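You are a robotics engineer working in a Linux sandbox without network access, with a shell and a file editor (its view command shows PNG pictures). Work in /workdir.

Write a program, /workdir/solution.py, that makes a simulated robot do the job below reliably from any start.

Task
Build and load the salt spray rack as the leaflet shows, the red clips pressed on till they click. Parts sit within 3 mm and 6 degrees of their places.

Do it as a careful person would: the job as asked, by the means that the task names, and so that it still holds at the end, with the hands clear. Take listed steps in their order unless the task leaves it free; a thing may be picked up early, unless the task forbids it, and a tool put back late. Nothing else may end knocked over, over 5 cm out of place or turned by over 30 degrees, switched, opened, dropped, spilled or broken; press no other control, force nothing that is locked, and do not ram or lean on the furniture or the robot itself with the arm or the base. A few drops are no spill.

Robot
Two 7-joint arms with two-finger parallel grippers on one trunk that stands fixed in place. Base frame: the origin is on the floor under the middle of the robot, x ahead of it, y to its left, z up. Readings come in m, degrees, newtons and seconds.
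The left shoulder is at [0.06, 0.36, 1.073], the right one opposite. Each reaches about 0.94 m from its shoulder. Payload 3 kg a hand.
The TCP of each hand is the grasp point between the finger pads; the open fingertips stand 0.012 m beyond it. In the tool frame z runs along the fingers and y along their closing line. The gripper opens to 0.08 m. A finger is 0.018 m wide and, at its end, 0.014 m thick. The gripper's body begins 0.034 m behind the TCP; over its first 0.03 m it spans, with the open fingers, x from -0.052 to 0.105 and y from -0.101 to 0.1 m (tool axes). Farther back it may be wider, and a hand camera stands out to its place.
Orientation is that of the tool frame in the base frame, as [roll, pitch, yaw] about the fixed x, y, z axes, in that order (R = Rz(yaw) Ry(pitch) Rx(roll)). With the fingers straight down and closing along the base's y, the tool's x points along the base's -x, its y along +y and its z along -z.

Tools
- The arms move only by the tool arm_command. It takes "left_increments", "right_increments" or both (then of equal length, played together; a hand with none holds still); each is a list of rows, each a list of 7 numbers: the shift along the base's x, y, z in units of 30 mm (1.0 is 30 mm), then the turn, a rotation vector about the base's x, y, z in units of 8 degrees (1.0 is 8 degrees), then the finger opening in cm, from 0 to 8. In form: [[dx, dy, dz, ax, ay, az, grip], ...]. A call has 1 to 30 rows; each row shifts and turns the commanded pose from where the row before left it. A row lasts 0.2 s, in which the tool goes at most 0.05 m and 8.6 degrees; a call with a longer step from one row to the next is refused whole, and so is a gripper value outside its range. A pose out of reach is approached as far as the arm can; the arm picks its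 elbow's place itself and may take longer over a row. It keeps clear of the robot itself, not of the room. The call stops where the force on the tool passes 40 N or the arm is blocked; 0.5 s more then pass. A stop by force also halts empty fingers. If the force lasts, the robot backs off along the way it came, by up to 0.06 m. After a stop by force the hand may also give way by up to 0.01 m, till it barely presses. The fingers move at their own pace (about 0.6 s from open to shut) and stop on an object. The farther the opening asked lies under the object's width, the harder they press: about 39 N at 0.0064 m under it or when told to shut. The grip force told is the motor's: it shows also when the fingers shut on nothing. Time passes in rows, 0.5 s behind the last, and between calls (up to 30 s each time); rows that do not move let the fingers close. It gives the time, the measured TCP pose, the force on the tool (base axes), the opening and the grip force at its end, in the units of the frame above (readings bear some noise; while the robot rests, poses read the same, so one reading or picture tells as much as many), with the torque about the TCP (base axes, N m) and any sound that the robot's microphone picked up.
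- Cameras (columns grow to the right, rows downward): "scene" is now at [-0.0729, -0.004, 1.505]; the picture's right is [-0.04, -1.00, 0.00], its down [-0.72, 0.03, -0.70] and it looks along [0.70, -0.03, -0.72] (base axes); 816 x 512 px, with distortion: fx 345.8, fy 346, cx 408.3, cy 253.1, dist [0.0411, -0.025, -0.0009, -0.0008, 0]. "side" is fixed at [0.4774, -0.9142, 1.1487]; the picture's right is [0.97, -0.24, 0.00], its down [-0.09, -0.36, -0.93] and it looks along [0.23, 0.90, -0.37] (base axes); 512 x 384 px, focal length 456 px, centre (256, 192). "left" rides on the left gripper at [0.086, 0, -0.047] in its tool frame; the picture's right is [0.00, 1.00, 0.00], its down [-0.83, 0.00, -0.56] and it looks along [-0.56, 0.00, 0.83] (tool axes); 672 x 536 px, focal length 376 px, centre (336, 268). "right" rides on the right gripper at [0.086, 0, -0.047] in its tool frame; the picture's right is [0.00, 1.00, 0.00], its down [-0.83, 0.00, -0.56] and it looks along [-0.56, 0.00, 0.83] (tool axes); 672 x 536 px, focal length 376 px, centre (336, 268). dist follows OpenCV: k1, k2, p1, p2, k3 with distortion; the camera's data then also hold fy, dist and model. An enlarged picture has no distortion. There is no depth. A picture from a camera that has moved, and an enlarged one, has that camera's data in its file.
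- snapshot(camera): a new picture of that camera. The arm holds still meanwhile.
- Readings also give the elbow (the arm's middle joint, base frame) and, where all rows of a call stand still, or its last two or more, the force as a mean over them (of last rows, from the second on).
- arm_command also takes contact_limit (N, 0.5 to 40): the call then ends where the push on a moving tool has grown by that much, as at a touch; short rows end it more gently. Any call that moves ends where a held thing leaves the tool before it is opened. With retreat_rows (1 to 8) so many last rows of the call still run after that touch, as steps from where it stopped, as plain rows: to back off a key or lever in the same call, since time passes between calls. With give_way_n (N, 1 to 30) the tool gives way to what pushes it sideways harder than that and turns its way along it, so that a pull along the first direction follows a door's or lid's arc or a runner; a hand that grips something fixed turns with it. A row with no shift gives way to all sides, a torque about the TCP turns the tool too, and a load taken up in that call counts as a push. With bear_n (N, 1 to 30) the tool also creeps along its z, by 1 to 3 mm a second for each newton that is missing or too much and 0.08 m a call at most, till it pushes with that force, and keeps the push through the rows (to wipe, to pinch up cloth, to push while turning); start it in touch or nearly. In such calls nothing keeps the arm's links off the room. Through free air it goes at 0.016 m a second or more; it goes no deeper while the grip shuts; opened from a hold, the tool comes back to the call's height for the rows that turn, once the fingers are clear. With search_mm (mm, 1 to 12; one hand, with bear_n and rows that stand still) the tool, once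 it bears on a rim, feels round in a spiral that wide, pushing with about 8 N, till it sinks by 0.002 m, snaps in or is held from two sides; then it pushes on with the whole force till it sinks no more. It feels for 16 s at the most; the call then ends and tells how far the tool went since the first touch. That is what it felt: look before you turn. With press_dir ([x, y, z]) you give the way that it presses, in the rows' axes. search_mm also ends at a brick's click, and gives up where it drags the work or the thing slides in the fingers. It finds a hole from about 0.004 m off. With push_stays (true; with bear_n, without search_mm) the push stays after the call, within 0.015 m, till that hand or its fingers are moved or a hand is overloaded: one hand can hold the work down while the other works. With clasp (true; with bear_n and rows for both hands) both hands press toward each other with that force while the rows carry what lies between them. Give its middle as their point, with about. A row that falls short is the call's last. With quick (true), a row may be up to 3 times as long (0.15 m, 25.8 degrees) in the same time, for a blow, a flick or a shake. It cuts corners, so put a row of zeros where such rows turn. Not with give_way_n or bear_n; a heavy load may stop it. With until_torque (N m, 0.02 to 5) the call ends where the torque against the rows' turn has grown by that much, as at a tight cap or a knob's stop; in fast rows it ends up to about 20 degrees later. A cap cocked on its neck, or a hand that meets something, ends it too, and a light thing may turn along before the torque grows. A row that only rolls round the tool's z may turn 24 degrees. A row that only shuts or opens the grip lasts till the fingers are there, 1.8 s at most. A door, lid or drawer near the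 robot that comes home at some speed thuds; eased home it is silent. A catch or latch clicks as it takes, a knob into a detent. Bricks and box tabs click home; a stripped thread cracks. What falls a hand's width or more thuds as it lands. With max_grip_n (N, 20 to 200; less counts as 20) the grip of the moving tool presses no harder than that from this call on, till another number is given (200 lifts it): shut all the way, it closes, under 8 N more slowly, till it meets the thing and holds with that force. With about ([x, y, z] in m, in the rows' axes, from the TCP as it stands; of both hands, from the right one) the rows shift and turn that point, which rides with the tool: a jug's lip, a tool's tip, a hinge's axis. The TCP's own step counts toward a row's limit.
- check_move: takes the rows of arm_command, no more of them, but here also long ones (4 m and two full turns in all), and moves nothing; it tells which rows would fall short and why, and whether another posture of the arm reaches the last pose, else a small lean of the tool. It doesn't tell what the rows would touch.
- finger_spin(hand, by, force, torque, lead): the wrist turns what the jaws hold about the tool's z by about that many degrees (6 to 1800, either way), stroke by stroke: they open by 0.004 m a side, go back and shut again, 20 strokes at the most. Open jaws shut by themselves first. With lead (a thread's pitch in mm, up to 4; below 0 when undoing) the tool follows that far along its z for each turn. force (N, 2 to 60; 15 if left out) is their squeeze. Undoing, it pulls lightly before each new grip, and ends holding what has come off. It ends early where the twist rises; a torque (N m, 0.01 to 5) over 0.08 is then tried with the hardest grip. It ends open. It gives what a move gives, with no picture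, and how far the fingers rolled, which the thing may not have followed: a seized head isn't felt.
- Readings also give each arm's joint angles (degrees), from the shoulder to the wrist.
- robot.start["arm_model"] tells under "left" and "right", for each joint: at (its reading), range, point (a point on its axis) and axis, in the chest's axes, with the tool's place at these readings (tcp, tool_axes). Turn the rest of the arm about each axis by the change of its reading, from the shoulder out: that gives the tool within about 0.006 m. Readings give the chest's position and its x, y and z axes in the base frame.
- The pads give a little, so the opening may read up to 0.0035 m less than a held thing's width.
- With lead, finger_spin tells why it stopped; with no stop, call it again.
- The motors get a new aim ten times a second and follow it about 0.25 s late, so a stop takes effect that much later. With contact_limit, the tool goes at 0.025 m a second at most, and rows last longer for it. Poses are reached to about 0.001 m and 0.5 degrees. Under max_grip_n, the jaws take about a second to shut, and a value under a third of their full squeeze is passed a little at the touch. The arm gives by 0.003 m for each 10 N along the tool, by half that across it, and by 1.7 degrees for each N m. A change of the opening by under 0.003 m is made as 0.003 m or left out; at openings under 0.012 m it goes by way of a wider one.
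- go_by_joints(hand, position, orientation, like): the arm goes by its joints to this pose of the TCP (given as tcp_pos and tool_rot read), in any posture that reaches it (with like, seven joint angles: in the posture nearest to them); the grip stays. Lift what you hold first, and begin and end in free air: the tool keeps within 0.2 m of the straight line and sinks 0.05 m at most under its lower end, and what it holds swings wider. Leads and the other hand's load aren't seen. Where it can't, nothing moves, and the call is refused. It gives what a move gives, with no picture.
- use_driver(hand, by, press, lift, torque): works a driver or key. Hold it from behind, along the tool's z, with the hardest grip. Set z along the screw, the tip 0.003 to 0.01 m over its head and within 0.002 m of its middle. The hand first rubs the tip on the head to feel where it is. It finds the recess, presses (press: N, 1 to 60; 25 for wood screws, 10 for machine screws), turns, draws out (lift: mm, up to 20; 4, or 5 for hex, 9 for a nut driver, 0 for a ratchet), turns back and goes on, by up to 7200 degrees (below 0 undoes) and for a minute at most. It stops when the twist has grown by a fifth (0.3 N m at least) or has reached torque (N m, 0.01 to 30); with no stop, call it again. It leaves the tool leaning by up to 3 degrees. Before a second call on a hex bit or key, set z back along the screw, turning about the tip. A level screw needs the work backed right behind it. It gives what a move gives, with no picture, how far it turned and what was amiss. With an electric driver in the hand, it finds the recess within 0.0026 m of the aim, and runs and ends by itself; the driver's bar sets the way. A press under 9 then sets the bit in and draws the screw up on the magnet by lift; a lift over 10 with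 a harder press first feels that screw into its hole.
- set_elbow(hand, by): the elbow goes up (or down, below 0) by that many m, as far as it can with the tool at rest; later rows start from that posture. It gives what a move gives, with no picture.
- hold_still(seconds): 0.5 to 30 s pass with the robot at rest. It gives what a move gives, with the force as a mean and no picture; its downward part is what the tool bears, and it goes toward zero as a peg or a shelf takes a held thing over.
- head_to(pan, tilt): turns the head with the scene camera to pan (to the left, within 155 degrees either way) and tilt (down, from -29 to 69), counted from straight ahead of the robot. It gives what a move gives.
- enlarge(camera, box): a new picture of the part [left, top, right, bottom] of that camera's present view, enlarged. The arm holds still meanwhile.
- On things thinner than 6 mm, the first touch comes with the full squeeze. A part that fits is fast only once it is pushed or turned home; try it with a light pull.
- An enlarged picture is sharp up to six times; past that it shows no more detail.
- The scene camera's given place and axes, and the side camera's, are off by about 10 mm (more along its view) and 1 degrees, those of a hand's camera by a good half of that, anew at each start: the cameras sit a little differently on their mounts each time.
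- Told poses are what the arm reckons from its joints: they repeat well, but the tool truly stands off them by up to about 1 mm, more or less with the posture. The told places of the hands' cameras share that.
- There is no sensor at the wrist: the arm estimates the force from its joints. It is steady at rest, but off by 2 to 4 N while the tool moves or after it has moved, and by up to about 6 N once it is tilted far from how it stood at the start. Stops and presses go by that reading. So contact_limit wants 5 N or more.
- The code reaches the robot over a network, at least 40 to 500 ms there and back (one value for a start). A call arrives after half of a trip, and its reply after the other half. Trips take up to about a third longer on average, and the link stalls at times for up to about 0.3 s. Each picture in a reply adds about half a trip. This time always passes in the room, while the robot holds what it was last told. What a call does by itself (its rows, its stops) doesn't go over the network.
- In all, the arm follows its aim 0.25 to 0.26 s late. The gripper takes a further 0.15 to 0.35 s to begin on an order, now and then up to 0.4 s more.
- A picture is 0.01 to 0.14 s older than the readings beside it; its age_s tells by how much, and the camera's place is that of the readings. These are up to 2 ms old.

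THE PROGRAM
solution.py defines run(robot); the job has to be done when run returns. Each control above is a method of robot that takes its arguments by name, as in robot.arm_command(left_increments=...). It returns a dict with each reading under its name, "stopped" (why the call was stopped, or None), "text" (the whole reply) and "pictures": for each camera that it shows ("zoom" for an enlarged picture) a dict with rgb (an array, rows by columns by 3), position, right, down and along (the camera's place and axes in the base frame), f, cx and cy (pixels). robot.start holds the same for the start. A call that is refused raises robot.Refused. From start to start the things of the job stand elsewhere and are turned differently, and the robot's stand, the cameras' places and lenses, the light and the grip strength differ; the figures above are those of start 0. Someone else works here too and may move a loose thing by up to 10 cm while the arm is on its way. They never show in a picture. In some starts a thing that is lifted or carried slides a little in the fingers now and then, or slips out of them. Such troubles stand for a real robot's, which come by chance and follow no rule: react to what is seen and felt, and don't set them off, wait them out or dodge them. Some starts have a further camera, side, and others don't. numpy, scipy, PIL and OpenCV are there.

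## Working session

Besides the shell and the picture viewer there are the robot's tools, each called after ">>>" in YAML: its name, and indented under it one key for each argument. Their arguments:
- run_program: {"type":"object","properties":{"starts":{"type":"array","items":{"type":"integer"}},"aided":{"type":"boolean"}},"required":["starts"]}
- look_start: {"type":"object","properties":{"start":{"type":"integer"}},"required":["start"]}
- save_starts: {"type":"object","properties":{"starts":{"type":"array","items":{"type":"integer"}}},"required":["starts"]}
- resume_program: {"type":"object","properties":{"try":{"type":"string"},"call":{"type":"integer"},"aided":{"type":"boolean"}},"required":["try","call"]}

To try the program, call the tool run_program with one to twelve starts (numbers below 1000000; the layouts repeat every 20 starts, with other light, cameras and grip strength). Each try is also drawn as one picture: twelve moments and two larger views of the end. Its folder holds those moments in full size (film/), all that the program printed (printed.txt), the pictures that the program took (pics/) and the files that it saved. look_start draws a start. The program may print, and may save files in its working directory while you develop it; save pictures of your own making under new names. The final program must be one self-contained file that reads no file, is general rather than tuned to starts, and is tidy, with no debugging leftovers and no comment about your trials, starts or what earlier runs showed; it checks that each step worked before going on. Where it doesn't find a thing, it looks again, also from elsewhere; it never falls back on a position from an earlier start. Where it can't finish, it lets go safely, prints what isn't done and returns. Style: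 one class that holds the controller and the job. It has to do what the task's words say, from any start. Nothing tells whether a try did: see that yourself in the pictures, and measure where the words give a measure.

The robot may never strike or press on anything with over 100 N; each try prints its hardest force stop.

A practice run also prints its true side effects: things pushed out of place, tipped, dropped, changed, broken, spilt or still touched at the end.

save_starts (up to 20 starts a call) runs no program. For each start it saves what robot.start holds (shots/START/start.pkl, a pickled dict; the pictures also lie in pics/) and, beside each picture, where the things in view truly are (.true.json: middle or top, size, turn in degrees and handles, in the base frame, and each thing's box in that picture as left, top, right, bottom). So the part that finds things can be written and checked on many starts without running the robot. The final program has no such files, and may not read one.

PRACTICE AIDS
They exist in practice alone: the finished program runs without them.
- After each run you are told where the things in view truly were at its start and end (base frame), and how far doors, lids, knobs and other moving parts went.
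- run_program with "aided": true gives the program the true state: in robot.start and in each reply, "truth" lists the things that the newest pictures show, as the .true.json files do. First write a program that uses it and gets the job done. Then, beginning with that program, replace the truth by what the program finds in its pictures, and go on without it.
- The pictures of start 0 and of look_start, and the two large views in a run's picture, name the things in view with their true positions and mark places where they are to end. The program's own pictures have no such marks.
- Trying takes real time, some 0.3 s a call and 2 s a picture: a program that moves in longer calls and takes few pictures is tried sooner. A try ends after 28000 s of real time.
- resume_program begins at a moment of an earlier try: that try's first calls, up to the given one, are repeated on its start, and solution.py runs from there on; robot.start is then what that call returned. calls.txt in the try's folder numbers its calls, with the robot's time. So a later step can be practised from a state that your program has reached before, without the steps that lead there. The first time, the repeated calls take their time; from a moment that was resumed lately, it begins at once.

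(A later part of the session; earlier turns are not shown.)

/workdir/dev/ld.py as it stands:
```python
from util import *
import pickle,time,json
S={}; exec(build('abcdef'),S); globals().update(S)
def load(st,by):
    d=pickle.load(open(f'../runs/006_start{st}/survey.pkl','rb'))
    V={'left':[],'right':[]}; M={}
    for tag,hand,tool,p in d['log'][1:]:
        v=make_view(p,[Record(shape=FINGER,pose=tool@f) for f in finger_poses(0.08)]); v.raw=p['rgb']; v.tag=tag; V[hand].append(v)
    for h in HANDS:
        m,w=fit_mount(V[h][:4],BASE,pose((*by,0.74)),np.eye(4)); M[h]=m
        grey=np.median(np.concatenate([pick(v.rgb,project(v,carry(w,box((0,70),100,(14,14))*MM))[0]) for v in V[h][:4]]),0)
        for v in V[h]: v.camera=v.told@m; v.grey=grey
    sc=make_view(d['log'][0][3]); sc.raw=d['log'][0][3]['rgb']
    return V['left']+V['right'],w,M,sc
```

```bash
cd /workdir && cat src/f_search.py src/g_kinds.py src/h_plan.py
```

```text
# ---------------------------------------------------------------------------------------------
# Searching pictures for a thing whose pose is not known
# ---------------------------------------------------------------------------------------------

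# Hue and its leeway in degrees, then the ranges of strength and of lightness against the grey base.
COLOURS = dict(red=(-8, 25, (0.3, 9), (-9, 9)), orange=(-48, 17, (0.6, 9), (-9, 9)),
               yellow=(-80, 13, (0.45, 9), (-9, 9)), wood=(-56, 22, (0.2, 0.6), (-9, 9)),
               blue=(128, 40, (0.15, 9), (-9, 9)), green=(-148, 35, (0.18, 9), (-9, 9)),
               grey=(0, 999, (-1, 0.17), (-0.6, 9)), white=(0, 999, (-1, 0.19), (0.2, 9)),
               black=(0, 999, (-1, 0.33), (-9, -0.5)), cream=(-45, 35, (0.02, 0.22), (-0.5, 9)),
               mirror=(-56, 130, (-1, 0.6), (-1.1, 9)))
LEVEL = np.array([1, 1, 0, 0, 0, 1])


def tint(view, colour):
    """How well each pixel of a view shows a colour, from 0 to 1."""
    r, g, b = (np.log(view.rgb + 12) - np.log(view.grey + 12).astype(np.float32)).transpose(2, 0, 1)
    hue, leeway, strength, lightness = COLOURS[colour]
    off = np.abs((np.arctan2(b - g, r - g) / DEG - hue + 180) % 360 - 180)
    s, light = np.hypot(r - g, b - g), np.maximum(np.maximum(r, g), b)
    margins = (leeway - off) / 8, (s - strength[0]) / 0.08, (strength[1] - s) / 0.08, \
        (light - lightness[0]) / 0.2, (lightness[1] - light) / 0.2
    return np.clip(np.min(margins, 0) + 0.5, 0, 1).astype(np.float32)


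def cover(view, things, grow):
    """The pixels in which a view shows some things, grown by a few."""
    mask = np.zeros(view.rgb.shape[:2], np.uint8)
    for thing in things:
        for piece in thing.shape.pieces:
            pixels = project(view, carry(thing.pose, piece.faces.reshape(-1, 3)))[0]
            cv2.fillConvexPoly(mask, cv2.convexHull(np.rint(pixels).astype(np.int32)), 1)
    return cv2.dilate(mask, np.ones((2 * grow + 1,) * 2, np.uint8))


def clues(view, colour, known, blur):
    """What a view shows apart from known things: a colour, the run of its edges, their nearness."""
    lines = view.slant / (norm(view.slant)[..., None] + (2.5 * view.faint) ** 2)
    near = cv2.dilate(norm(lines), np.ones((8 * blur + 3,) * 2, np.uint8))
    layers = np.dstack([tint(view, colour), 1.6 * blur * cv2.GaussianBlur(lines, (0, 0), 1.5 * blur), near])
    free = 1 - (cover(view, view.fingers, 10) | cover(view, known, 1)).astype(np.float32)
    return Record(view=view, layers=layers * free[..., None], free=free)


def pick(image, pixels):
    """Values of an image at any array of pixels; zero outside."""
    flat = pixels.reshape(-1, 2)
    values = sample(image, np.resize(flat, (len(flat) // 2000 + 1, 2000, 2)))
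    return values.reshape(-1, *image.shape[2:])[:len(flat)].reshape(pixels.shape[:-1] + image.shape[2:])


def likeness(evidence, form, poses):
    """How well each of many poses of a shape agrees with the views in its colour and in its edges."""
    edges = form.edges
    some = np.random.default_rng(0).permutation(len(edges.at))[:260]
    at, along, n1, n2, sharp = (a[some] for a in (edges.at, edges.along, edges.n1, edges.n2, edges.sharp))
    points, ahead, skin = carry(poses, at), carry(poses, at + 0.1 * MM * along), carry(poses, form.skin[:40])
    sums = np.zeros((4, len(poses)))
    for clue in evidence:
        pixels = project(clue.view, skin)[0]
        sums[:2] += pick(clue.layers, pixels)[..., 0].sum(1), pick(clue.free, pixels).sum(1)
        eye = carry(inverse(poses), clue.view.camera[:3, 3])
        c1, c2 = eye @ n1.T - (at * n1).sum(1), eye @ n2.T - (at * n2).sum(1)
        shown = np.nonzero((c1 * c2 < 0) | sharp & (np.minimum(c1, c2) > 0))
        pixels = project(clue.view, points[shown])[0]
        dx, dy = unit(project(clue.view, ahead[shown])[0] - pixels).T
        weight, seen = np.where(c1[shown] * c2[shown] < 0, 1, 0.4), pick(clue.layers, pixels)
        agree = np.minimum(seen[:, 1] * (dy * dy - dx * dx) - seen[:, 2] * 2 * dx * dy, 1.2)
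        sums[2:] += [np.bincount(shown[0], weight * a, len(poses)) for a in (agree, pick(clue.free, pixels))]
    return sums[0] / (sums[1] + 20), sums[2] / (sums[3] + 20)


def heat_map(evidence, grid):
    """How well the views agree on the colour, with edges near, at the points of a grid."""
    votes, voters = 0, 0
    for clue in evidence:
        pixels = project(clue.view, grid)[0]
        votes += pick(clue.layers[..., 0] * clue.layers[..., 3], pixels)
        voters += pick(clue.free, pixels)
    return ndimage.gaussian_filter((votes / (voters + 0.7)) ** 4, 0.7)


def best_guess(evidence, kind, spot, bench, random):
    """The likeliest pose of a kind of thing that takes in a spot, bred from random ones."""
    form, count = kind.shape, 1200
    free = LEVEL if kind.fixture else np.ones(6)
    size, middle = norm(form.high - form.low), (form.high + form.low) / 2
    flips = pose(middle) @ (turn(Z, [90, 180, 270]) if kind.fixture else turn(np.eye(3), 180)) @ pose(-middle)
    lean = random.normal(0, 20, count) * (random.random(count) < 0.3) * free[3]
    poses = turn(Z, random.uniform(0, 360, count)) @ turn(X, lean) @ turn(Z, random.uniform(0, 360, count)) \
        @ kind.rests[random.integers(len(kind.rests), size=count)]
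    inside = form.skin[random.integers(len(form.skin), size=count)]
    poses = pose(spot + random.normal(0, 3 * MM, (count, 3))) @ poses @ pose(-inside)
    height = carry(poses, form.corners)[..., 2].min(1) - bench
    poses[:, 2, 3] += np.clip(height, 0, 0.1 * free[2]) * (random.random(count) < 0.7) - height
    for spread in (0.12, 0.08, 0.05, 0.03, 0.02, 0.01):
        best = poses[np.argsort(-np.add(*likeness(evidence, form, poses)))[:20]]
        poses = np.repeat(best, 10, 0)
        steps = random.normal(0, spread, (len(poses), 6)) * free * np.repeat([size * 0.6, 2], 3)
        steps *= random.random((len(poses), 6)) < 0.6
        centres = carry(poses, middle)
        poses = pose(centres + steps[:, :3], Rotation.from_rotvec(steps[:, 3:]).as_matrix()) @ pose(-centres) @ poses
        poses = np.concatenate([best, poses, *(best[:6, None] @ flips)])
        poses[:, 2, 3] += np.maximum(0, bench - carry(poses, form.corners)[..., 2].min(1))
    return poses[np.add(*likeness(evidence, form, poses)).argmax()]


# ---------------------------------------------------------------------------------------------
# Kinds of things: how they look, how they can lie, how they can be held, and where they belong
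# ---------------------------------------------------------------------------------------------

PAD = pose(3 * MM * Z)
UPRIGHT = np.eye(4)[None]


def pinches(closing, toward, width, spots, leans, cost=0):
    """Grips that close along one axis of a part and come from another, leaning by some degrees.
    The pads' foremost corner gets to one of the spots. Each is a tool pose, a width and a cost."""
    square = pose(axes=np.array([np.cross(closing, toward), closing, toward]).T)
    return [(pose((np.array(spot) - toward * 9 * (np.cos(lean * DEG) + abs(np.sin(lean * DEG)))) * MM)
             @ square @ turn(Y, lean) @ inverse(PAD), width * MM, cost) for spot in spots for lean in leans]


def half_turns(height):
    return np.r_[UPRIGHT, at_mm(0, 0, height / 2) @ turn(np.eye(3), 180) @ at_mm(0, 0, -height / 2)]


def fixture(name, form, colour, blocks_view=True):
    return Record(name=name, shape=form, colour=colour, count=1, rests=UPRIGHT, fixture=True, blocks_view=blocks_view)


def part(name, form, colour, count, twins, grips, rests, depth, drop=1.5, gives=()):
    """twins: the turns that leave it looking the same. rests: the ways it can lie, each with the
    cost of putting it down so. depth: how far it goes into its seat. drop: how far it may slide
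    down there by itself. gives: turns by which a grip may be askew, as the part yields to it."""
    tools, widths, costs = map(np.array, zip(*grips))
    return Record(name=name, shape=form, colour=colour, count=count, fixture=False, blocks_view=True,
                  twins=twins, grips=Record(tools=tools, widths=widths, costs=costs),
                  rests=np.array([r for r, _ in rests]), rest_costs=[c for _, c in rests],
                  depth=depth * MM, drop=drop * MM, gives=np.array([np.zeros(3), *gives]))


def bolt(finish, colour):
    on_shank = [grip for a in range(0, 60, 10) for grip in pinches(
        turn(Z, a)[:3, 1], -Z, 11.8, [(0, 0, 19)], [*range(-85, -20, 10), *range(25, 90, 10)], 2)]
    return part(finish + " bolt", BOLT, colour, 2, turn(Z, np.arange(0, 360, 60)),
                pinches(Y, -Z, 18, [(0, 0, 42)], range(-50, 51, 5)) + on_shank,
                [(np.eye(4), 3), (turn(X, 86), 3), (np.eye(4), np.inf), (turn(X, 180), np.inf)], 45, drop=30)


TENS = range(-60, 61, 10)
TWOFOLD, ROUND = turn(Z, [0, 180]), turn(Z, np.arange(0, 360, 15))

RACK_BASE = fixture("base", BASE, "grey", blocks_view=False)
FIXTURES = [fixture("frame board", FRAME_BOARD, "wood", blocks_view=False),
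            fixture("specimen board", SPECIMEN_BOARD, "wood", blocks_view=False),
            fixture("leaflet", LEAFLET, "cream"), fixture("tub", TUB, "cream"), fixture("rag", RAG, "yellow")]

CHEEKS = part("cheek", CHEEK, "blue", 2, TWOFOLD,
              pinches(Y, -Z, 8, [(0, 0, 46)], TENS) + pinches(Y, -Z, 8, [(-30, 0, 40), (30, 0, 40)], TENS, 1),
              [(np.eye(4), 3), (turn(X, 90), np.inf)], 17)
BARS = part("bar", BAR, "white", 2, half_turns(12),
            [grip for y in (0, -25, 25, -45, 45, -62, 62)
             for grip in pinches(X, -Z, 26, [(0, y, 1.5)], TENS, (y / 45) ** 2)],
            [(np.eye(4), 0), (turn(Y, 90), np.inf)], 12, drop=4,
            gives=[Y * a for a in (-4, 4, -8, 8, -12, 12, -17, 17)] + [Z * a for a in (-15, 15, -30, 30, -45, 45)])
CLIPS = part("clip", CLIP, "red", 2, TWOFOLD,
             pinches(Y, -Z, 15.6, [(0, 0, 4)], range(-60, 61, 5)) + pinches(Y, Z, 15.6, [(0, 0, 18.3)], TENS)
             + pinches(Y, -Z, 15.6, [(-27, 0, 10.5), (27, 0, 10.5)], TENS, 3)
             + pinches(Y, Z, 15.6, [(-27, 0, 18.3), (27, 0, 18.3)], TENS)
             + [grip for closing in (Z, -Z)
                for grip in pinches(closing, Y, 10.6, [(-27, 6.3, 14.5), (27, 6.3, 14.5)], TENS)],
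             [(np.eye(4), 1), (turn(X, 90), 0), (turn(X, 180), 0), (turn(Y, 90), 2)], 9.2)
ZINC, YELLOW, BLACK = bolt("zinc", "grey"), bolt("yellow", "yellow"), bolt("black", "black")
PANELS = part("panel", PANEL, "mirror", 1, half_turns(70), pinches(Y, -Z, 50, [(0, 0, 47)], TENS),
              [(np.eye(4), np.inf), (turn(Y, 90), np.inf)], 20.5)
COLLECTORS = part("collector", COLLECTOR, "cream", 1, ROUND, pinches(Y, -Z, 32, [(0, 0, 37)], range(-90, 91, 10)),
                  [(np.eye(4), 0), (turn(X, 90), 4)], 15)
FUNNELS = part("funnel", FUNNEL, "orange", 1, ROUND, pinches(Y, -Z, 56, [(0, 0, 47)], range(-80, 81, 10)),
               [(np.eye(4), 4), (turn(X, 67), 2), (turn(X, 180), np.inf)], 34.7)
PARTS = [CHEEKS, BARS, CLIPS, FUNNELS, COLLECTORS, YELLOW, BLACK, PANELS, ZINC]

# The leaflet's steps: for each, the kinds of part and their seats on the base.
BAR_SEATS = [at_mm(28 + x, 0, PLATE + 63) for x in (NOTCH, -NOTCH)]
STEPS = [[(CHEEKS, seat) for seat in CHEEK_SEATS[::-1]],
         [(BARS, seat) for seat in BAR_SEATS],
         [(CLIPS, seat @ at_mm(0, 0, 75 - 9.2)) for seat in CHEEK_SEATS[::-1]],
         [(kind, seat @ at_mm(0, y * HOLE_PITCH, 12 - 45))
          for seat in BAR_SEATS for kind, y in ((ZINC, 1), (YELLOW, 0), (BLACK, -1))],
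         [(PANELS, PANEL_SEAT)],
         [(COLLECTORS, COLLECTOR_SEAT)],
         [(FUNNELS, COLLECTOR_SEAT @ at_mm(0, 0, 60 - 34.7))]]
PANEL_HOME = at_mm(35, -68, 8)


# ---------------------------------------------------------------------------------------------
# Planning: which hand and which grip take a part from where it lies to its seat
# ---------------------------------------------------------------------------------------------

FINGER_GAP = 4 * MM
REGRIP_COST = 6


def make_room(things, bench):
    heights = height_map(things, bench)
    return Record(tight=widened(heights, 2), loose=widened(heights, 7), wide=widened(heights, 22))


def ways(kind, grips):
    """Every way to put a hand on a part for some grips, as arrays by twin, give and grip."""
    pads = pose((grips.tools @ PAD)[:, :3, 3])
    askew = pads @ turn(kind.gives, 1)[:, None] @ inverse(pads) @ grips.tools
    _, roll, yaw = np.abs(kind.gives.T[:, :, None]) * DEG
    openings = grips.widths / np.cos(yaw) + 0.025 * np.tan(yaw) + 0.012 * np.sin(roll) + 2 * FINGER_GAP
    costs = grips.costs + (roll / (6 * DEG)) ** 2 + np.where(yaw > 0, 8 + yaw / (5 * DEG), 0)
    tools = kind.twins[:, None, None] @ askew
    return Record(tools=tools, openings=np.broadcast_to(openings, tools.shape[:3]),
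                  costs=np.broadcast_to(costs, tools.shape[:3]))


def lift_needed(room, tools, openings):
    """How much higher the hand has to be to keep clear of things, and to keep well clear."""
    fingers, palm = carry(tools, finger_points(openings)), carry(tools, PALM_POINTS)
    return (np.maximum(1 * MM - headroom(room.tight, fingers), 4 * MM - headroom(room.loose, palm)),
            np.maximum(-headroom(room.loose, fingers), 10 * MM - headroom(room.wide, palm)))


def rate(arm, room, kind, options, places, lift):
    """The cost of each way to hold a part at each of some places (infinite where the hand has no
    room or no reach), and by how much, up to lift, the hand must stay higher for it. The places
    differ only by a shift and a turn about the vertical."""
    shape_ = options.costs.shape
    tools, openings, costs = options.tools.reshape(-1, 4, 4), options.openings.ravel(), options.costs.ravel()
    lean = np.arccos(np.clip(-(places[0] @ tools)[:, 2, 2], -1, 1)) / DEG
    usable = np.flatnonzero((lean < 68) & np.isfinite(costs))
    alone = pose((0.8, 0, 0), places[0][:3, :3])
    own = make_room([Record(shape=kind.shape, pose=alone)], -1)
    usable = usable[lift_needed(own, alone @ tools[usable], openings[usable])[0] <= 0]

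    place, way = (a.ravel() for a in np.meshgrid(np.arange(len(places)), usable, indexing="ij"))
    near = norm(carry(places[place] @ tools[way], -0.207 * Z) - arm.points[0]) < 0.81
    place, way = place[near], way[near]
    at = places[place] @ tools[way]
    needed, wanted = lift_needed(room, at, openings[way])
    place, way, at, needed, wanted = (a[needed <= lift] for a in (place, way, at, needed.clip(0), wanted))
    out, lifts = np.full((len(places), len(tools)), np.inf), np.zeros((len(places), len(tools)))
    if len(at):
        joints, strain = solve_arm(arm, pose(np.outer(needed, Z)) @ at)
        spare = headroom(room.wide, wrist_points(arm, joints))
        out[place, way] = costs[way] + strain + (lean[way] / 35) ** 2 + 1.5 * needed / max(lift, MM) \
            + 1.5 * (wanted > needed + 2 * MM) + np.where(spare > 5 * MM, 2 * np.exp(-spare.clip(0) / 0.02), np.inf)
        lifts[place, way] = needed
    return out.reshape(-1, *shape_), lifts.reshape(-1, *shape_)


def only(options, gives):
    """The same ways, with all but some gives ruled out."""
    return Record(tools=options.tools, openings=options.openings, costs=np.where(gives[:, None], options.costs, np.inf))


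def rate_taking(arm, room, thing, options):
    """The cost of each way to take a part. One that swings the part round needs room for that."""
    kind = thing.kind
    costs, lifts = (a[0] for a in rate(arm, room, kind, options, thing.pose[None], 4 * MM))
    for index in zip(*np.nonzero(np.isfinite(costs) & (kind.gives[:, 2] != 0)[:, None])):
        pivot = thing.pose @ kind.twins[index[0]] @ pose((kind.grips.tools[index[2]] @ PAD)[:3, 3])
        swept = pivot @ turn(kind.gives[index[1]], np.linspace(0.25, 1, 4)) @ inverse(pivot) @ thing.pose
        points = carry(swept, kind.shape.skin[:150])
        blocked = ground(room.tight, points) - points[..., 2]
        costs[index] += 60 * (blocked > 1.5 * MM).mean(1).max() + (np.inf if blocked.max() > 12 * MM else 0)
    return costs, lifts


def rate_seating(arm, room, kind, options, seat):
    return (a[0] for a in rate(arm, room, kind, only(options, kind.gives[:, 2] == 0), seat[None], kind.drop))


def rate_parking(arm, room, kind, options, places):
    return rate(arm, room, kind, only(options, ~kind.gives.any(1)), places, 0.5 * MM)[0]


def parking_lots(kind, room, base):
    """Free places on the mat in front of the base to put a part down, in groups that lie alike."""
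    form, lots = kind.shape, []
    spots = carry(base, np.array(list(product((-175, -150, -125), range(-140, 141, 35), [0]))) * MM)
    yaws = np.arange(0, 360, 30)
    for rest, cost in zip(kind.rests, kind.rest_costs):
        lying = rest @ pose(-(form.low + form.high) / 2)
        lying[2, 3] -= carry(lying, form.corners)[:, 2].min()
        alike = (np.abs((lying @ kind.twins)[:, 2, :3] - lying[2, :3]).max(1) < 0.01).sum()
        places = pose(spots)[None] @ turn(Z, yaws[yaws < 360 / alike])[:, None] @ base @ pose(-base[:3, 3] @ base[:3, :3]) @ lying
        points = carry(places, form.corners if len(form.corners) > 40 else form.edges.at)
        free = (ground(room.wide, points).max(-1) < base[2, 3] + MM) \
            & (carry(inverse(base), points)[..., 0].min(-1) > -0.2)
        chosen = [row[ok][np.unique(np.linspace(0, ok.sum() - 1, 4).astype(int))] for row, ok in zip(places, free) if ok.any()]
        if chosen and np.isfinite(cost):
            lots.append(Record(places=np.concatenate(chosen), cost=cost + REGRIP_COST))
    return lots


def by_grip(costs):
    return costs.min((-3, -2))


def plan_move(arms, things, base, thing, seat):
    """The cheapest way to start a part toward its seat, putting it down on the way if need be.
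    Without a seat, the cheapest way to put it aside. Returns None if there is none."""
    kind, options = thing.kind, ways(thing.kind, thing.kind.grips)
    room = make_room([t for t in things if t is not thing], base[2, 3])
    taking = {hand: rate_taking(arms[hand], room, thing, options) for hand in HANDS}
    onward = {hand: np.full(len(kind.grips.costs), np.inf) if seat is None
              else by_grip(next(rate_seating(arms[hand], room, kind, options, seat))) for hand in HANDS}
    lots = []
    if min((by_grip(taking[hand][0]) + onward[hand]).min() for hand in HANDS) > 2 * REGRIP_COST:
        lots = parking_lots(kind, room, base)
        for lot in lots:
            lot.holds = {hand: by_grip(rate_parking(arms[hand], room, kind, options, lot.places)) for hand in HANDS}
        for _ in range(3):
            for lot in lots:
                lot.onward = lot.cost + np.min([(lot.holds[hand] + onward[hand]).min(1) for hand in HANDS], 0) \
                    if seat is not None else np.full(len(lot.places), lot.cost)
            for lot, hand in product(lots, HANDS):
                onward[hand] = np.minimum(onward[hand], (lot.holds[hand] + lot.onward[:, None]).min(0))
    totals = {hand: taking[hand][0] + onward[hand] for hand in HANDS}
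    hand = min(HANDS, key=lambda h: totals[h].min())
    best = np.unravel_index(totals[hand].argmin(), totals[hand].shape)
    if np.isinf(totals[hand][best]):
        return None
    return Record(thing=thing, hand=hand, cost=totals[hand][best], lots=lots, opening=options.openings[best],
                  tool=options.tools[best], lift=taking[hand][1][best], width=kind.grips.widths[best[2]],
                  give=kind.gives[best[1]], twin=kind.twins[best[0]], grip=kind.grips.tools[best[2]])
```

```bash
cd /workdir && cat src/k_robot.py dev/tail_survey.py dev/build.py dev/util.py
```

```text
# ---------------------------------------------------------------------------------------------
# The controller and the job
# ---------------------------------------------------------------------------------------------

BENCH_HEIGHT = 0.74
WIDE_OPEN = 0.08
ROW_UNITS = np.repeat([0.03, 8 * DEG], 3)


class Stuck(Exception):
    """The job cannot go on."""


class RackBuilder:
    def __init__(self, robot):
        self.robot, self.state = robot, robot.start
        chest = pose(self.state["chest position"], np.array(self.state["chest axes"]).T)
        self.arms = {hand: make_arm(self.state["arm_model"][hand], chest) for hand in HANDS}
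        self.cameras = {hand: Record(mount=np.eye(4), grey=np.full(3, 150.0)) for hand in HANDS}
        self.jaws = {hand: WIDE_OPEN for hand in HANDS}
        self.random = np.random.default_rng(0)
        self.things, self.base, self.held, self.working = [], None, None, None
        self.bench = BENCH_HEIGHT

    # -- Readings and motion --------------------------------------------------------------------

    def tool(self, hand):
        axes = Rotation.from_euler("xyz", self.state[hand + "_tool_rot"], degrees=True).as_matrix()
        return pose(self.state[hand + "_tcp_pos"], axes)

    def joints(self, hand):
        return np.array(self.state[hand + "_joint angles"]) * DEG

    def drive(self, hand, tools, **options):
        """Takes a hand through some poses, one a row. Tells whether nothing stopped it."""
        tools = np.array(tools)
        for first in range(0, len(tools), 30):
            chunk = tools[first:first + 30]
            steps = between(np.r_[[self.tool(hand)], chunk[:-1]], chunk) / ROW_UNITS
            steps /= np.maximum(1, np.maximum(norm(steps[:, :3]) / 1.6, norm(steps[:, 3:]) / 1.05))[:, None]
            rows = [[*map(float, step), 100 * float(self.jaws[hand])] for step in steps]
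            self.state = self.robot.arm_command(**{hand + "_increments": rows}, **options)
            if self.state["stopped"]:
                return False
        return True

    def line(self, start, goal, step):
        """Poses along a straight line, a step apart at most."""
        way = between(start, goal)
        count = int(max(norm(way[:3]) / step, norm(way[3:]) / (7.5 * DEG))) + 1
        return [nudged(start, way * (i + 1) / count) for i in range(count)]

    def twist_to(self, hand, tools, joints):
        """The turn about the vertical that gets a hand to some poses within its last joint's range."""
        change = lean_and_twist(tools)[1] - lean_and_twist(self.tool(hand))[1]
        by_joint = self.arms[hand].twist_sign * (joints[..., 6] - self.joints(hand)[6])
        return change + 2 * np.pi * np.round((by_joint - change) / (2 * np.pi))

    def hand_points(self, hand):
        """Points of a hand and of what it holds, in its tool frame."""
        points = np.r_[PALM_POINTS, finger_points(self.state[hand + "_opening"]), finger_points(self.jaws[hand])]
        if self.held and self.held.hand == hand:
            points = np.r_[points, carry(self.held.in_hand, sparse(self.held.thing.shape.edges.at, 8 * MM))]
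        return points

    def obstacles(self):
        return [t for t in self.things if not (self.held and t is self.held.thing)]

    def travel(self, hand, goal):
        """Takes a hand straight up, across over all that stands on the bench, and straight down."""
        self.take_turn(hand)
        arm, start, points = self.arms[hand], self.tool(hand), self.hand_points(hand)
        heights = np.maximum(widened(height_map(self.obstacles(), self.bench), 25), self.bench + 0.06)
        (lean, twist), end_lean = lean_and_twist(start), lean_and_twist(goal)[0]
        change = self.twist_to(hand, goal, solve_arm(arm, goal[None])[0][0])
        shift = goal[:3, 3] - start[:3, 3]
        count = int(max(norm(shift) / 0.03, (abs(change) + norm(end_lean - lean)) / (8 * DEG))) + 2
        t = np.linspace(0, 1, count + 1)[:, None]
        routes = []
        for pull in (0, 0.03, 0.07, 0.12, 0.2):
            at = start[:3, 3] + t * shift
            at += pull * np.sin(np.pi * t) * unit((arm.points[0] - at) * (1, 1, 0))
            route = tool_pose(at, lean + t * (end_lean - lean), twist + t[:, 0] * change)
            floor = at[:, 2] + 0.025 - headroom(heights, carry(route, points))
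            floor = ndimage.maximum_filter1d(np.maximum(floor, at[:, 2]), 3)
            route[:, 2, 3] = (floor - 0.015 * np.abs(np.subtract.outer(*[np.arange(count + 1)] * 2))).max(1)
            routes.append((np.isinf(solve_arm(arm, route[1:-1])[1]).sum(), route))
            if not routes[-1][0]:
                break
        corners = [start, *min(routes, key=lambda r: r[0])[1], goal]
        rows = [p for a, b in zip(corners, corners[1:]) if norm(between(a, b)) > MM for p in self.line(a, b, 0.04)]
        return self.drive(hand, rows + [goal])

    def take_turn(self, hand):
        """Sends the other hand to its side before this one works."""
        if self.working != hand:
            self.working = other = HANDS[hand == "left"]
            self.withdraw(other)
            self.working = hand

    def withdraw(self, hand):
        shoulder = self.arms[hand].points[0]
        rest = pose(shoulder + (0.36, 0.25 * shoulder[1], 0)) @ turn(Z, -60) @ DOWN
        if norm(between(self.tool(hand), rest)[:3]) > 0.02:
            self.travel(hand, rest)

    # -- Looking --------------------------------------------------------------------------------

    def look(self, hand, points=None):
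        """A view through a hand's camera, enlarged on some points if any are given."""
        tool, camera = self.tool(hand), self.cameras[hand]
        if points is None:
            picture = self.robot.snapshot(camera=hand)["pictures"][hand]
        else:
            first = self.robot.start["pictures"][hand]
            size = np.array(first["rgb"].shape[1::-1])
            lens = Record(camera=tool @ CAMERA @ camera.mount, f=first["f"], centre=size / 2)
            pixels = project(lens, points)[0].clip(0, size)
            half = size / 2 * np.clip(((np.ptp(pixels, axis=0) + 50) / size).max(), 0.3, 1)
            middle = np.clip((pixels.min(0) + pixels.max(0)) / 2, half, size - half)
            frame = np.r_[middle - half, middle + half].round().astype(int).tolist()
            picture = self.robot.enlarge(camera=hand, box=frame)["pictures"]["zoom"]
        fingers = [Record(shape=FINGER, pose=tool @ p) for p in finger_poses(self.state[hand + "_opening"])]
        return make_view(picture, fingers, camera.mount, camera.grey)

    def viewpoints(self, hand, aim, distance, count, twist_apart=0):
        """Tool poses that show a point from well spread directions, in a handy order."""
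        around, slope, roll = np.array(list(product(range(0, 360, 30), (8, 22, 36), range(0, 360, 30)))).T
        around = around + self.random.uniform(0, 30)
        eyes = pose(aim) @ turn(Z, around) @ turn(Y, slope) @ turn(Z, roll) @ pose(Z * distance) @ DOWN
        tools = eyes @ inverse(CAMERA)
        joints, cost = solve_arm(self.arms[hand], tools)
        twist = self.twist_to(hand, tools, joints) / DEG
        cost = cost + (norm(lean_and_twist(tools)[0]) / (35 * DEG)) ** 2 + np.abs(twist) / 150
        heights = widened(height_map(self.obstacles(), self.bench + 0.06), 25)
        cost[headroom(heights, carry(tools, self.hand_points(hand))) < 0.02] = np.inf
        chosen = []
        while len(chosen) < count and np.isfinite(cost.min()):
            chosen.append(cost.argmin())
            apart = norm(eyes[:, :3, 2] - eyes[chosen[-1], :3, 2]) / DEG
            cost = cost + 8 * np.exp(-(apart / 28) ** 2) + twist_apart * np.exp(-((twist - twist[chosen[-1]]) / 60) ** 2)
        chosen.sort(key=lambda i: twist[i])
        return tools[chosen[::-1] if chosen and abs(twist[chosen[-1]]) < abs(twist[chosen[0]]) else chosen]

    def look_around(self, hand, aim, distance, count, points=None, twist_apart=0):
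        views = []
        self.jaws[hand] = WIDE_OPEN
        for tool in self.viewpoints(hand, aim, distance, count, twist_apart):
            self.travel(hand, tool)
            views.append(self.look(hand, points))
        return views

    def find_mat(self):
        """Roughly where the green mat lies, from the head's camera."""
        height, width = self.robot.start["pictures"]["scene"]["rgb"].shape[:2]
        for pan in (None, 0, 40, -40):
            if pan is not None:
                self.state = self.robot.head_to(pan=pan, tilt=45)
            picture = self.robot.enlarge(camera="scene", box=[0, 0, width, height])["pictures"]["zoom"]
            view = make_view(picture, grey=np.median(picture["rgb"].reshape(-1, 3), 0))
            pixels = np.argwhere(ndimage.binary_opening(tint(view, "green") > 0.5, iterations=2))[:, ::-1]
            rays = np.c_[(pixels - view.centre) / view.f, np.ones(len(pixels))] @ view.camera[:3, :3].T
            points = view.camera[:3, 3] + rays * (self.bench - view.camera[2, 3]) / rays[:, 2:].clip(max=-0.1)
            if len(points) > 300:
                points = points[norm(points - np.median(points, 0)) < 0.4]
                return np.percentile(points, (1, 99), 0).mean(0)
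        raise Stuck("the mat is not in sight")

    def calibrate(self, hand, aim):
        """Views the base from all round, to learn its pose and how the hand's camera truly sits."""
        camera = self.cameras[hand]
        for _ in range(3):
            views = self.look_around(hand, aim, 0.32, 4, twist_apart=6)
            guess = best_guess([clues(v, "grey", [], 4) for v in views], RACK_BASE, aim, self.bench, self.random)
            mount, where = fit_mount(views, BASE, guess, np.eye(4))
            if support(views, BASE, where) > 0.5:
                plate = carry(where, box((10, 70), 100, (PLATE, PLATE)) * MM)
                camera.mount = mount
                camera.grey = np.median(np.concatenate([pick(v.rgb, project(v, plate)[0]) for v in views]), 0)
                for view in views:
                    view.grey = camera.grey
                return where, views
        raise Stuck("the base is not in sight")

    def view_side(self, hand):
        return self.look_around(hand, carry(self.base.pose, (-0.03, 0.31 if hand == "left" else -0.31, 0)), 0.38, 4)

    def survey(self):
        """Finds the base, calibrates both cameras on it, and finds all that stands around it."""
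        aim, views = self.find_mat(), []
        unseen = [Record(shape=shape([b]), pose=pose(aim)) for b in (box((170, 450), 700, (0, 270)), box(600, 1200, (0, 80)))]
        self.things = list(unseen)
        for hand in HANDS:
            where, near = self.calibrate(hand, aim)
            self.base = Record(kind=RACK_BASE, shape=BASE, pose=where, seat=None)
            aim, self.bench = where[:3, 3], where[2, 3]
            views += near + self.view_side(hand)
        self.things = [self.base]
        for kind in FIXTURES + PARTS:
            self.find(kind, views)
        return views

    def of_kind(self, kind):
        return [t for t in self.things if t.kind is kind]

    def find(self, kind, views, likely=()):
        """Searches some views for the things of a kind that are not known yet."""
        wanted, found = kind.count - len(self.of_kind(kind)), []
        for score, where in self.candidates(kind, views, list(likely)) if wanted > 0 else ():
            found.append((score, where))
            if score > 1.2:
                self.admit(kind, where)
                if len(self.of_kind(kind)) == kind.count:
                    return
        for score, where in sorted(found, key=lambda f: -f[0]):
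            if score > 1 and len(self.of_kind(kind)) < kind.count:
                self.admit(kind, where)

    def admit(self, kind, where):
        """Notes a new thing, unless a known part already fills that room."""
        parts = [t for t in self.things if not t.kind.fixture]
        if (gaps(carry(where, kind.shape.skin), parts, 2 * MM) < MM).mean() < 0.3:
            self.things.append(Record(kind=kind, shape=kind.shape, pose=where, seat=None))

    def candidates(self, kind, views, likely):
        """Yields scored poses for a kind of thing: first some likely ones, then from the pictures."""
        form = kind.shape
        evidence = [clues(v, kind.colour, [t for t in self.things if t.kind.blocks_view], 4 if kind.fixture else 1)
                    for v in views]
        if kind is PANELS:
            likely += [t.pose @ PANEL_HOME for t in self.things if t.shape is SPECIMEN_BOARD]
        step = 0.012 if kind.fixture else 0.006
        grid = carry(self.base.pose, np.moveaxis(np.mgrid[-0.33:0.27:step, -0.66:0.66:step, 0.006:0.1:1.4 * step], 0, -1))
        heat = heat_map(evidence, grid)
        for _ in range(len(likely) + (3 if kind.fixture else 10)):
            if likely:
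                guess = likely.pop(0)
                spot = guess[:3, 3]
            else:
                while heat.max() > 0.005:
                    spot = grid.reshape(-1, 3)[heat.argmax()]
                    known = gaps(spot, self.things, 0.01) < 3 * MM
                    heat[norm((grid - spot) * (1, 1, known)) < (0.012 if known else 0.1 if kind.fixture else 0.022)] = 0
                    if not known:
                        break
                else:
                    return
                guess = None
            near = [c for c in evidence if kind.fixture
                    or in_frame(c.view, project(c.view, spot)[0]) and norm(c.view.camera[:3, 3] - spot) < 0.55]
            if guess is None:
                guess = best_guess(near, kind, spot, self.bench, self.random)
            if kind.fixture:
                where = fit(views, form, guess, 8 * MM, slack=LEVEL * 0.03 + 1e-4)[0]
                yield sum(likeness(near, form, where[None]))[0] * 1.15 - 0.2 * (not kind.blocks_view), where
            else:
                where, share = fit([c.view for c in near], form, guess, 3 * MM, self.things)
                yield share + min(likeness(near, form, where[None])[0][0], 0.5), where
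import pickle, time
class Dev(RackBuilder):
    def look(self,hand,points=None):
        v=super().look(hand,points); v.hand=hand; return v
    def find(self,*a,**k): pass
def run(robot):
    pics=[]
    snap=robot.snapshot
    class W:
        start=robot.start; Refused=robot.Refused
        def __getattr__(s,n): return getattr(robot,n)
        def snapshot(s,camera):
            r=snap(camera=camera); pics.append(r['pictures'][camera]); return r
    b=Dev(W()); views=b.survey()
    pickle.dump(dict(pics=pics,hands=[v.hand for v in views],fingers=[[f.pose for f in v.fingers] for v in views],cams={h:vars(c) for h,c in b.cameras.items()},base=b.base.pose,start={k:v for k,v in robot.start.items() if k!='pictures'}),open('survey.pkl','wb'))
    print(len(pics),np.round(b.base.pose[:3,3],4),b.state['time'])
import sys,glob
src=''.join(open(f).read() for f in sorted(glob.glob('/workdir/src/*.py')))
for t in sys.argv[1:]: src+='\n\n'+open(f'/workdir/dev/{t}.py').read()
open('/workdir/solution.py','w').write(src)
import json, cv2, numpy as np, glob, os, sys
def build(names=None):
    src=''.join(open(f).read() for f in sorted(glob.glob('/workdir/src/*.py')) if names is None or os.path.basename(f)[0] in names)
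    return src
def loadpic(f):
    j=json.load(open(f[:-4]+'.json')); j['rgb']=cv2.imread(f)[...,::-1].copy(); return j
def draw(S,view,things,scale=1,col=(0,255,0),others=()):
    im=np.clip(view.raw if hasattr(view,'raw') else view.rgb,0,255).astype(np.uint8)[...,::-1].copy()
    im=cv2.resize(im,None,fx=scale,fy=scale,interpolation=cv2.INTER_CUBIC)
    for form,where in things:
        s=S['seen_edges'](view,form,where,others)
        for p in s.pixels: cv2.circle(im,tuple(np.round(((p+0.5)*scale-0.5)*16).astype(int)),12,col,-1,cv2.LINE_AA,4)
    return im
def ortho(S,view,where,ex,ey,o,w,h,res=0.2,grid=10):
    """rectified picture of a plane of a shape's frame; mm"""
    xs=np.arange(-w/2,w/2,res)+res/2; ys=np.arange(-h/2,h/2,res)+res/2
    P=(np.array(o)+xs[None,:,None]*np.array(ex)+ys[:,None,None]*np.array(ey))/1000
    uv,_=S['project'](view,S['carry'](where,P.reshape(-1,3)))
    im=cv2.remap(np.ascontiguousarray(view.raw),uv.reshape(len(ys),len(xs),2).astype(np.float32),None,cv2.INTER_CUBIC)[...,::-1].copy()
    ov=im.copy(); ox=np.dot(o,ex); oy=np.dot(o,ey); sx=np.sum(ex); sy=np.sum(ey)
    if grid:
      for g in np.arange(-400,401,grid):
        u=int(round((g-ox+w/2)/res-0.5)); v=int(round((g-oy+h/2)/res-0.5))
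        cv2.line(ov,(u,0),(u,im.shape[0]),(255,255,0),1); cv2.line(ov,(0,v),(im.shape[1],v),(255,255,0),1)
        cv2.putText(im,'%g'%(g*sx),(u+2,10),0,0.35,(0,0,255),1); cv2.putText(ov,'%g'%(g*sx),(u+2,10),0,0.35,(0,0,255),1)
        cv2.putText(im,'%g'%(g*sy),(0,v-2),0,0.35,(0,0,255),1); cv2.putText(ov,'%g'%(g*sy),(0,v-2),0,0.35,(0,0,255),1)
    return cv2.addWeighted(im,0.65,ov,0.35,0)
def tile(ims,cols,out,sc=1):
    H=max(i.shape[0] for i in ims); W=max(i.shape[1] for i in ims); T=[]
    for i in ims:
        t=np.zeros((H,W,3),np.uint8); t[:i.shape[0],:i.shape[1]]=i; T.append(t)
    while len(T)%cols: T.append(np.zeros_like(T[0]))
    M=np.vstack([np.hstack(T[i:i+cols]) for i in range(0,len(T),cols)])
    if sc!=1: M=cv2.resize(M,None,fx=sc,fy=sc,interpolation=cv2.INTER_AREA)
    cv2.imwrite(out,M)
def tomo(S,views,where,fn,us,vs,ts,px=None):
    """fn(u,v,t)->points (mm), lines run along t; returns picture of summed edge power and peaks"""
    U,Vv,T=np.meshgrid(us,vs,ts,indexing='xy')
    P=np.stack(fn(U,Vv,T),-1)/1000; P2=np.stack(fn(U,Vv,T+0.01),-1)/1000
    acc=0
    for v in views:
        a,_=S['project'](v,S['carry'](where,P.reshape(-1,3))); b,_=S['project'](v,S['carry'](where,P2.reshape(-1,3)))
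        d=S['unit'](b-a); a=a.reshape(-1,len(ts),2); d=d.reshape(-1,len(ts),2)
        s=np.concatenate([S['sample'](v.slant,a[i:i+30000]) for i in range(0,len(a),30000)]); nx,ny=d[...,1],-d[...,0]
        p=np.sqrt(np.maximum(s[...,0]*(nx*nx-ny*ny)+s[...,1]*2*nx*ny,0)).mean(1).reshape(len(vs),len(us))
        from scipy import ndimage as nd
        acc=acc+np.clip(p/(nd.maximum_filter(p,9)+0.01),0,1)**3
    from scipy import ndimage as nd
    acc=acc/len(views)
    pk=np.argwhere((acc==nd.maximum_filter(acc,7))); pk=sorted(pk,key=lambda q:-acc[tuple(q)])[:14]
    print([(round(us[j],2).item(),round(vs[i],2).item(),round(float(acc[i,j]),2)) for i,j in pk])
    im=cv2.applyColorMap((acc/acc.max()*255).astype(np.uint8)[::-1],cv2.COLORMAP_INFERNO)
    k=px or 500/len(vs); im=cv2.resize(im,None,fx=k,fy=k,interpolation=cv2.INTER_LINEAR)
    for g in range(-200,200,5):
        u=int((g-us[0])/(us[1]-us[0])*k+k/2); w=im.shape[0]-int((g-vs[0])/(vs[1]-vs[0])*k+k/2)
        cv2.putText(im,str(g),(u,12),0,0.4,(255,255,255),1); cv2.line(im,(u,0),(u,20),(255,255,255)); cv2.putText(im,str(g),(0,w-2),0,0.4,(255,255,255),1); cv2.line(im,(0,w),(20,w),(255,255,255))
    return im
```

```bash
cd /workdir; cat tmp/summ.py; cat dev/t8.py; ls runs; df -h . | tail -1
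```

```text
import pickle, json, glob, sys
for s in map(int,sys.argv[1:]):
    d=pickle.load(open(f'shots/{s}/start.pkl','rb'))
    print('=== start',s,'L',d['left_tcp_pos'],d['left_tool_rot'],'R',d['right_tcp_pos'],d['right_tool_rot'],'head',d['head pan, tilt'],list(d['pictures']), d['chest position'])
    t=json.load(open(f'shots/{s}/pics/000_scene.true.json'))
    for th in sorted(t['things'],key=lambda t:t['name']):
        print('  %-24s'%th['name'],th['centre'],th['size'],'yaw',th['yaw'],'tilt',th['tilt'],th['foot_top_z'], [k for k in th if k not in('name','centre','size','yaw','tilt','foot_top_z','box')])
from ld import *
I=np.eye(4)
def K(name,shape,colour,rests,count,fixture=0): return Record(name=name,shape=shape,colour=colour,rests=np.array(rests),count=count,fixture=fixture)
for st,by in ((0,(0.74,-0.05)),(1,(0.79,-0.1))):
  views,w,M,sc=load(st,by); bench=w[2,3]
  rnd=np.random.default_rng(0)
  vs=[Record(**{**vars(v),'camera':v.told,'grey':np.full(3,150.)}) for v in views[:4]]
  ev=[clues(v,'grey',[],4) for v in vs]
  for i in range(4):
    t=time.time(); g=best_guess(ev,K('b',BASE,'grey',[I],1,1),w[:3,3]+rnd.normal(0,0.03,3),0.74,rnd); print('base',np.round(between(w,g)*1000),np.round(likeness(ev,BASE,g[None]),2).T,time.time()-t)
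  grid=np.moveaxis(np.mgrid[-0.33:0.3:0.012,-0.66:0.66:0.012,0.006:0.075:0.016],0,-1)+w[:3,3]
  things=[]
  for k in (K('leaf',LEAFLET,'cream',[I],1,1),K('tub',TUB,'cream',[I],1,1),K('rag',RAG,'yellow',[I],1,1)):
    ev=[clues(v,k.colour,things,4) for v in views]; heat=heat_map(ev,grid); res=[]
    for i in range(4):
        t=time.time(); spot=grid.reshape(-1,3)[heat.argmax()]; hm=heat.max(); heat[norm(grid[...,:2]-spot[:2])<0.1]=0
        g=best_guess(ev,k,spot,bench,rnd); p,s=fit(views,k.shape,g,12*MM,slack=LEVEL*0.03+1e-4)
        c,e=likeness(ev,k.shape,np.array([g,p])); res.append((s+c[1],p))
        print(k.name,np.round(spot,2),'%.2f'%hm,np.round(between(w,g)*1000)[[0,1,5]],np.round(between(w,p)*1000)[[0,1,5]],'sup %.2f'%s,np.round(c,2),np.round(e,2),'%.1f'%(time.time()-t))
    things.append(Record(shape=k.shape,pose=max(res,key=lambda r:r[0])[1]))
  if st==1: tile([draw(S,v,[(t.shape,t.pose) for t in things],1) for v in (views[0],views[6],views[14],views[15])]+[np.dstack([tint(v,'cream')*255]*3).astype(np.uint8) for v in (views[0],views[6],views[14],views[15])],4,'../tmp/a.png',0.7)
002_start1
003_start1
004_start17
005_start17
006_start0
006_start1
007_start0
007_start1
/dev/vda        252G  1.8G   80G   3% /
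```

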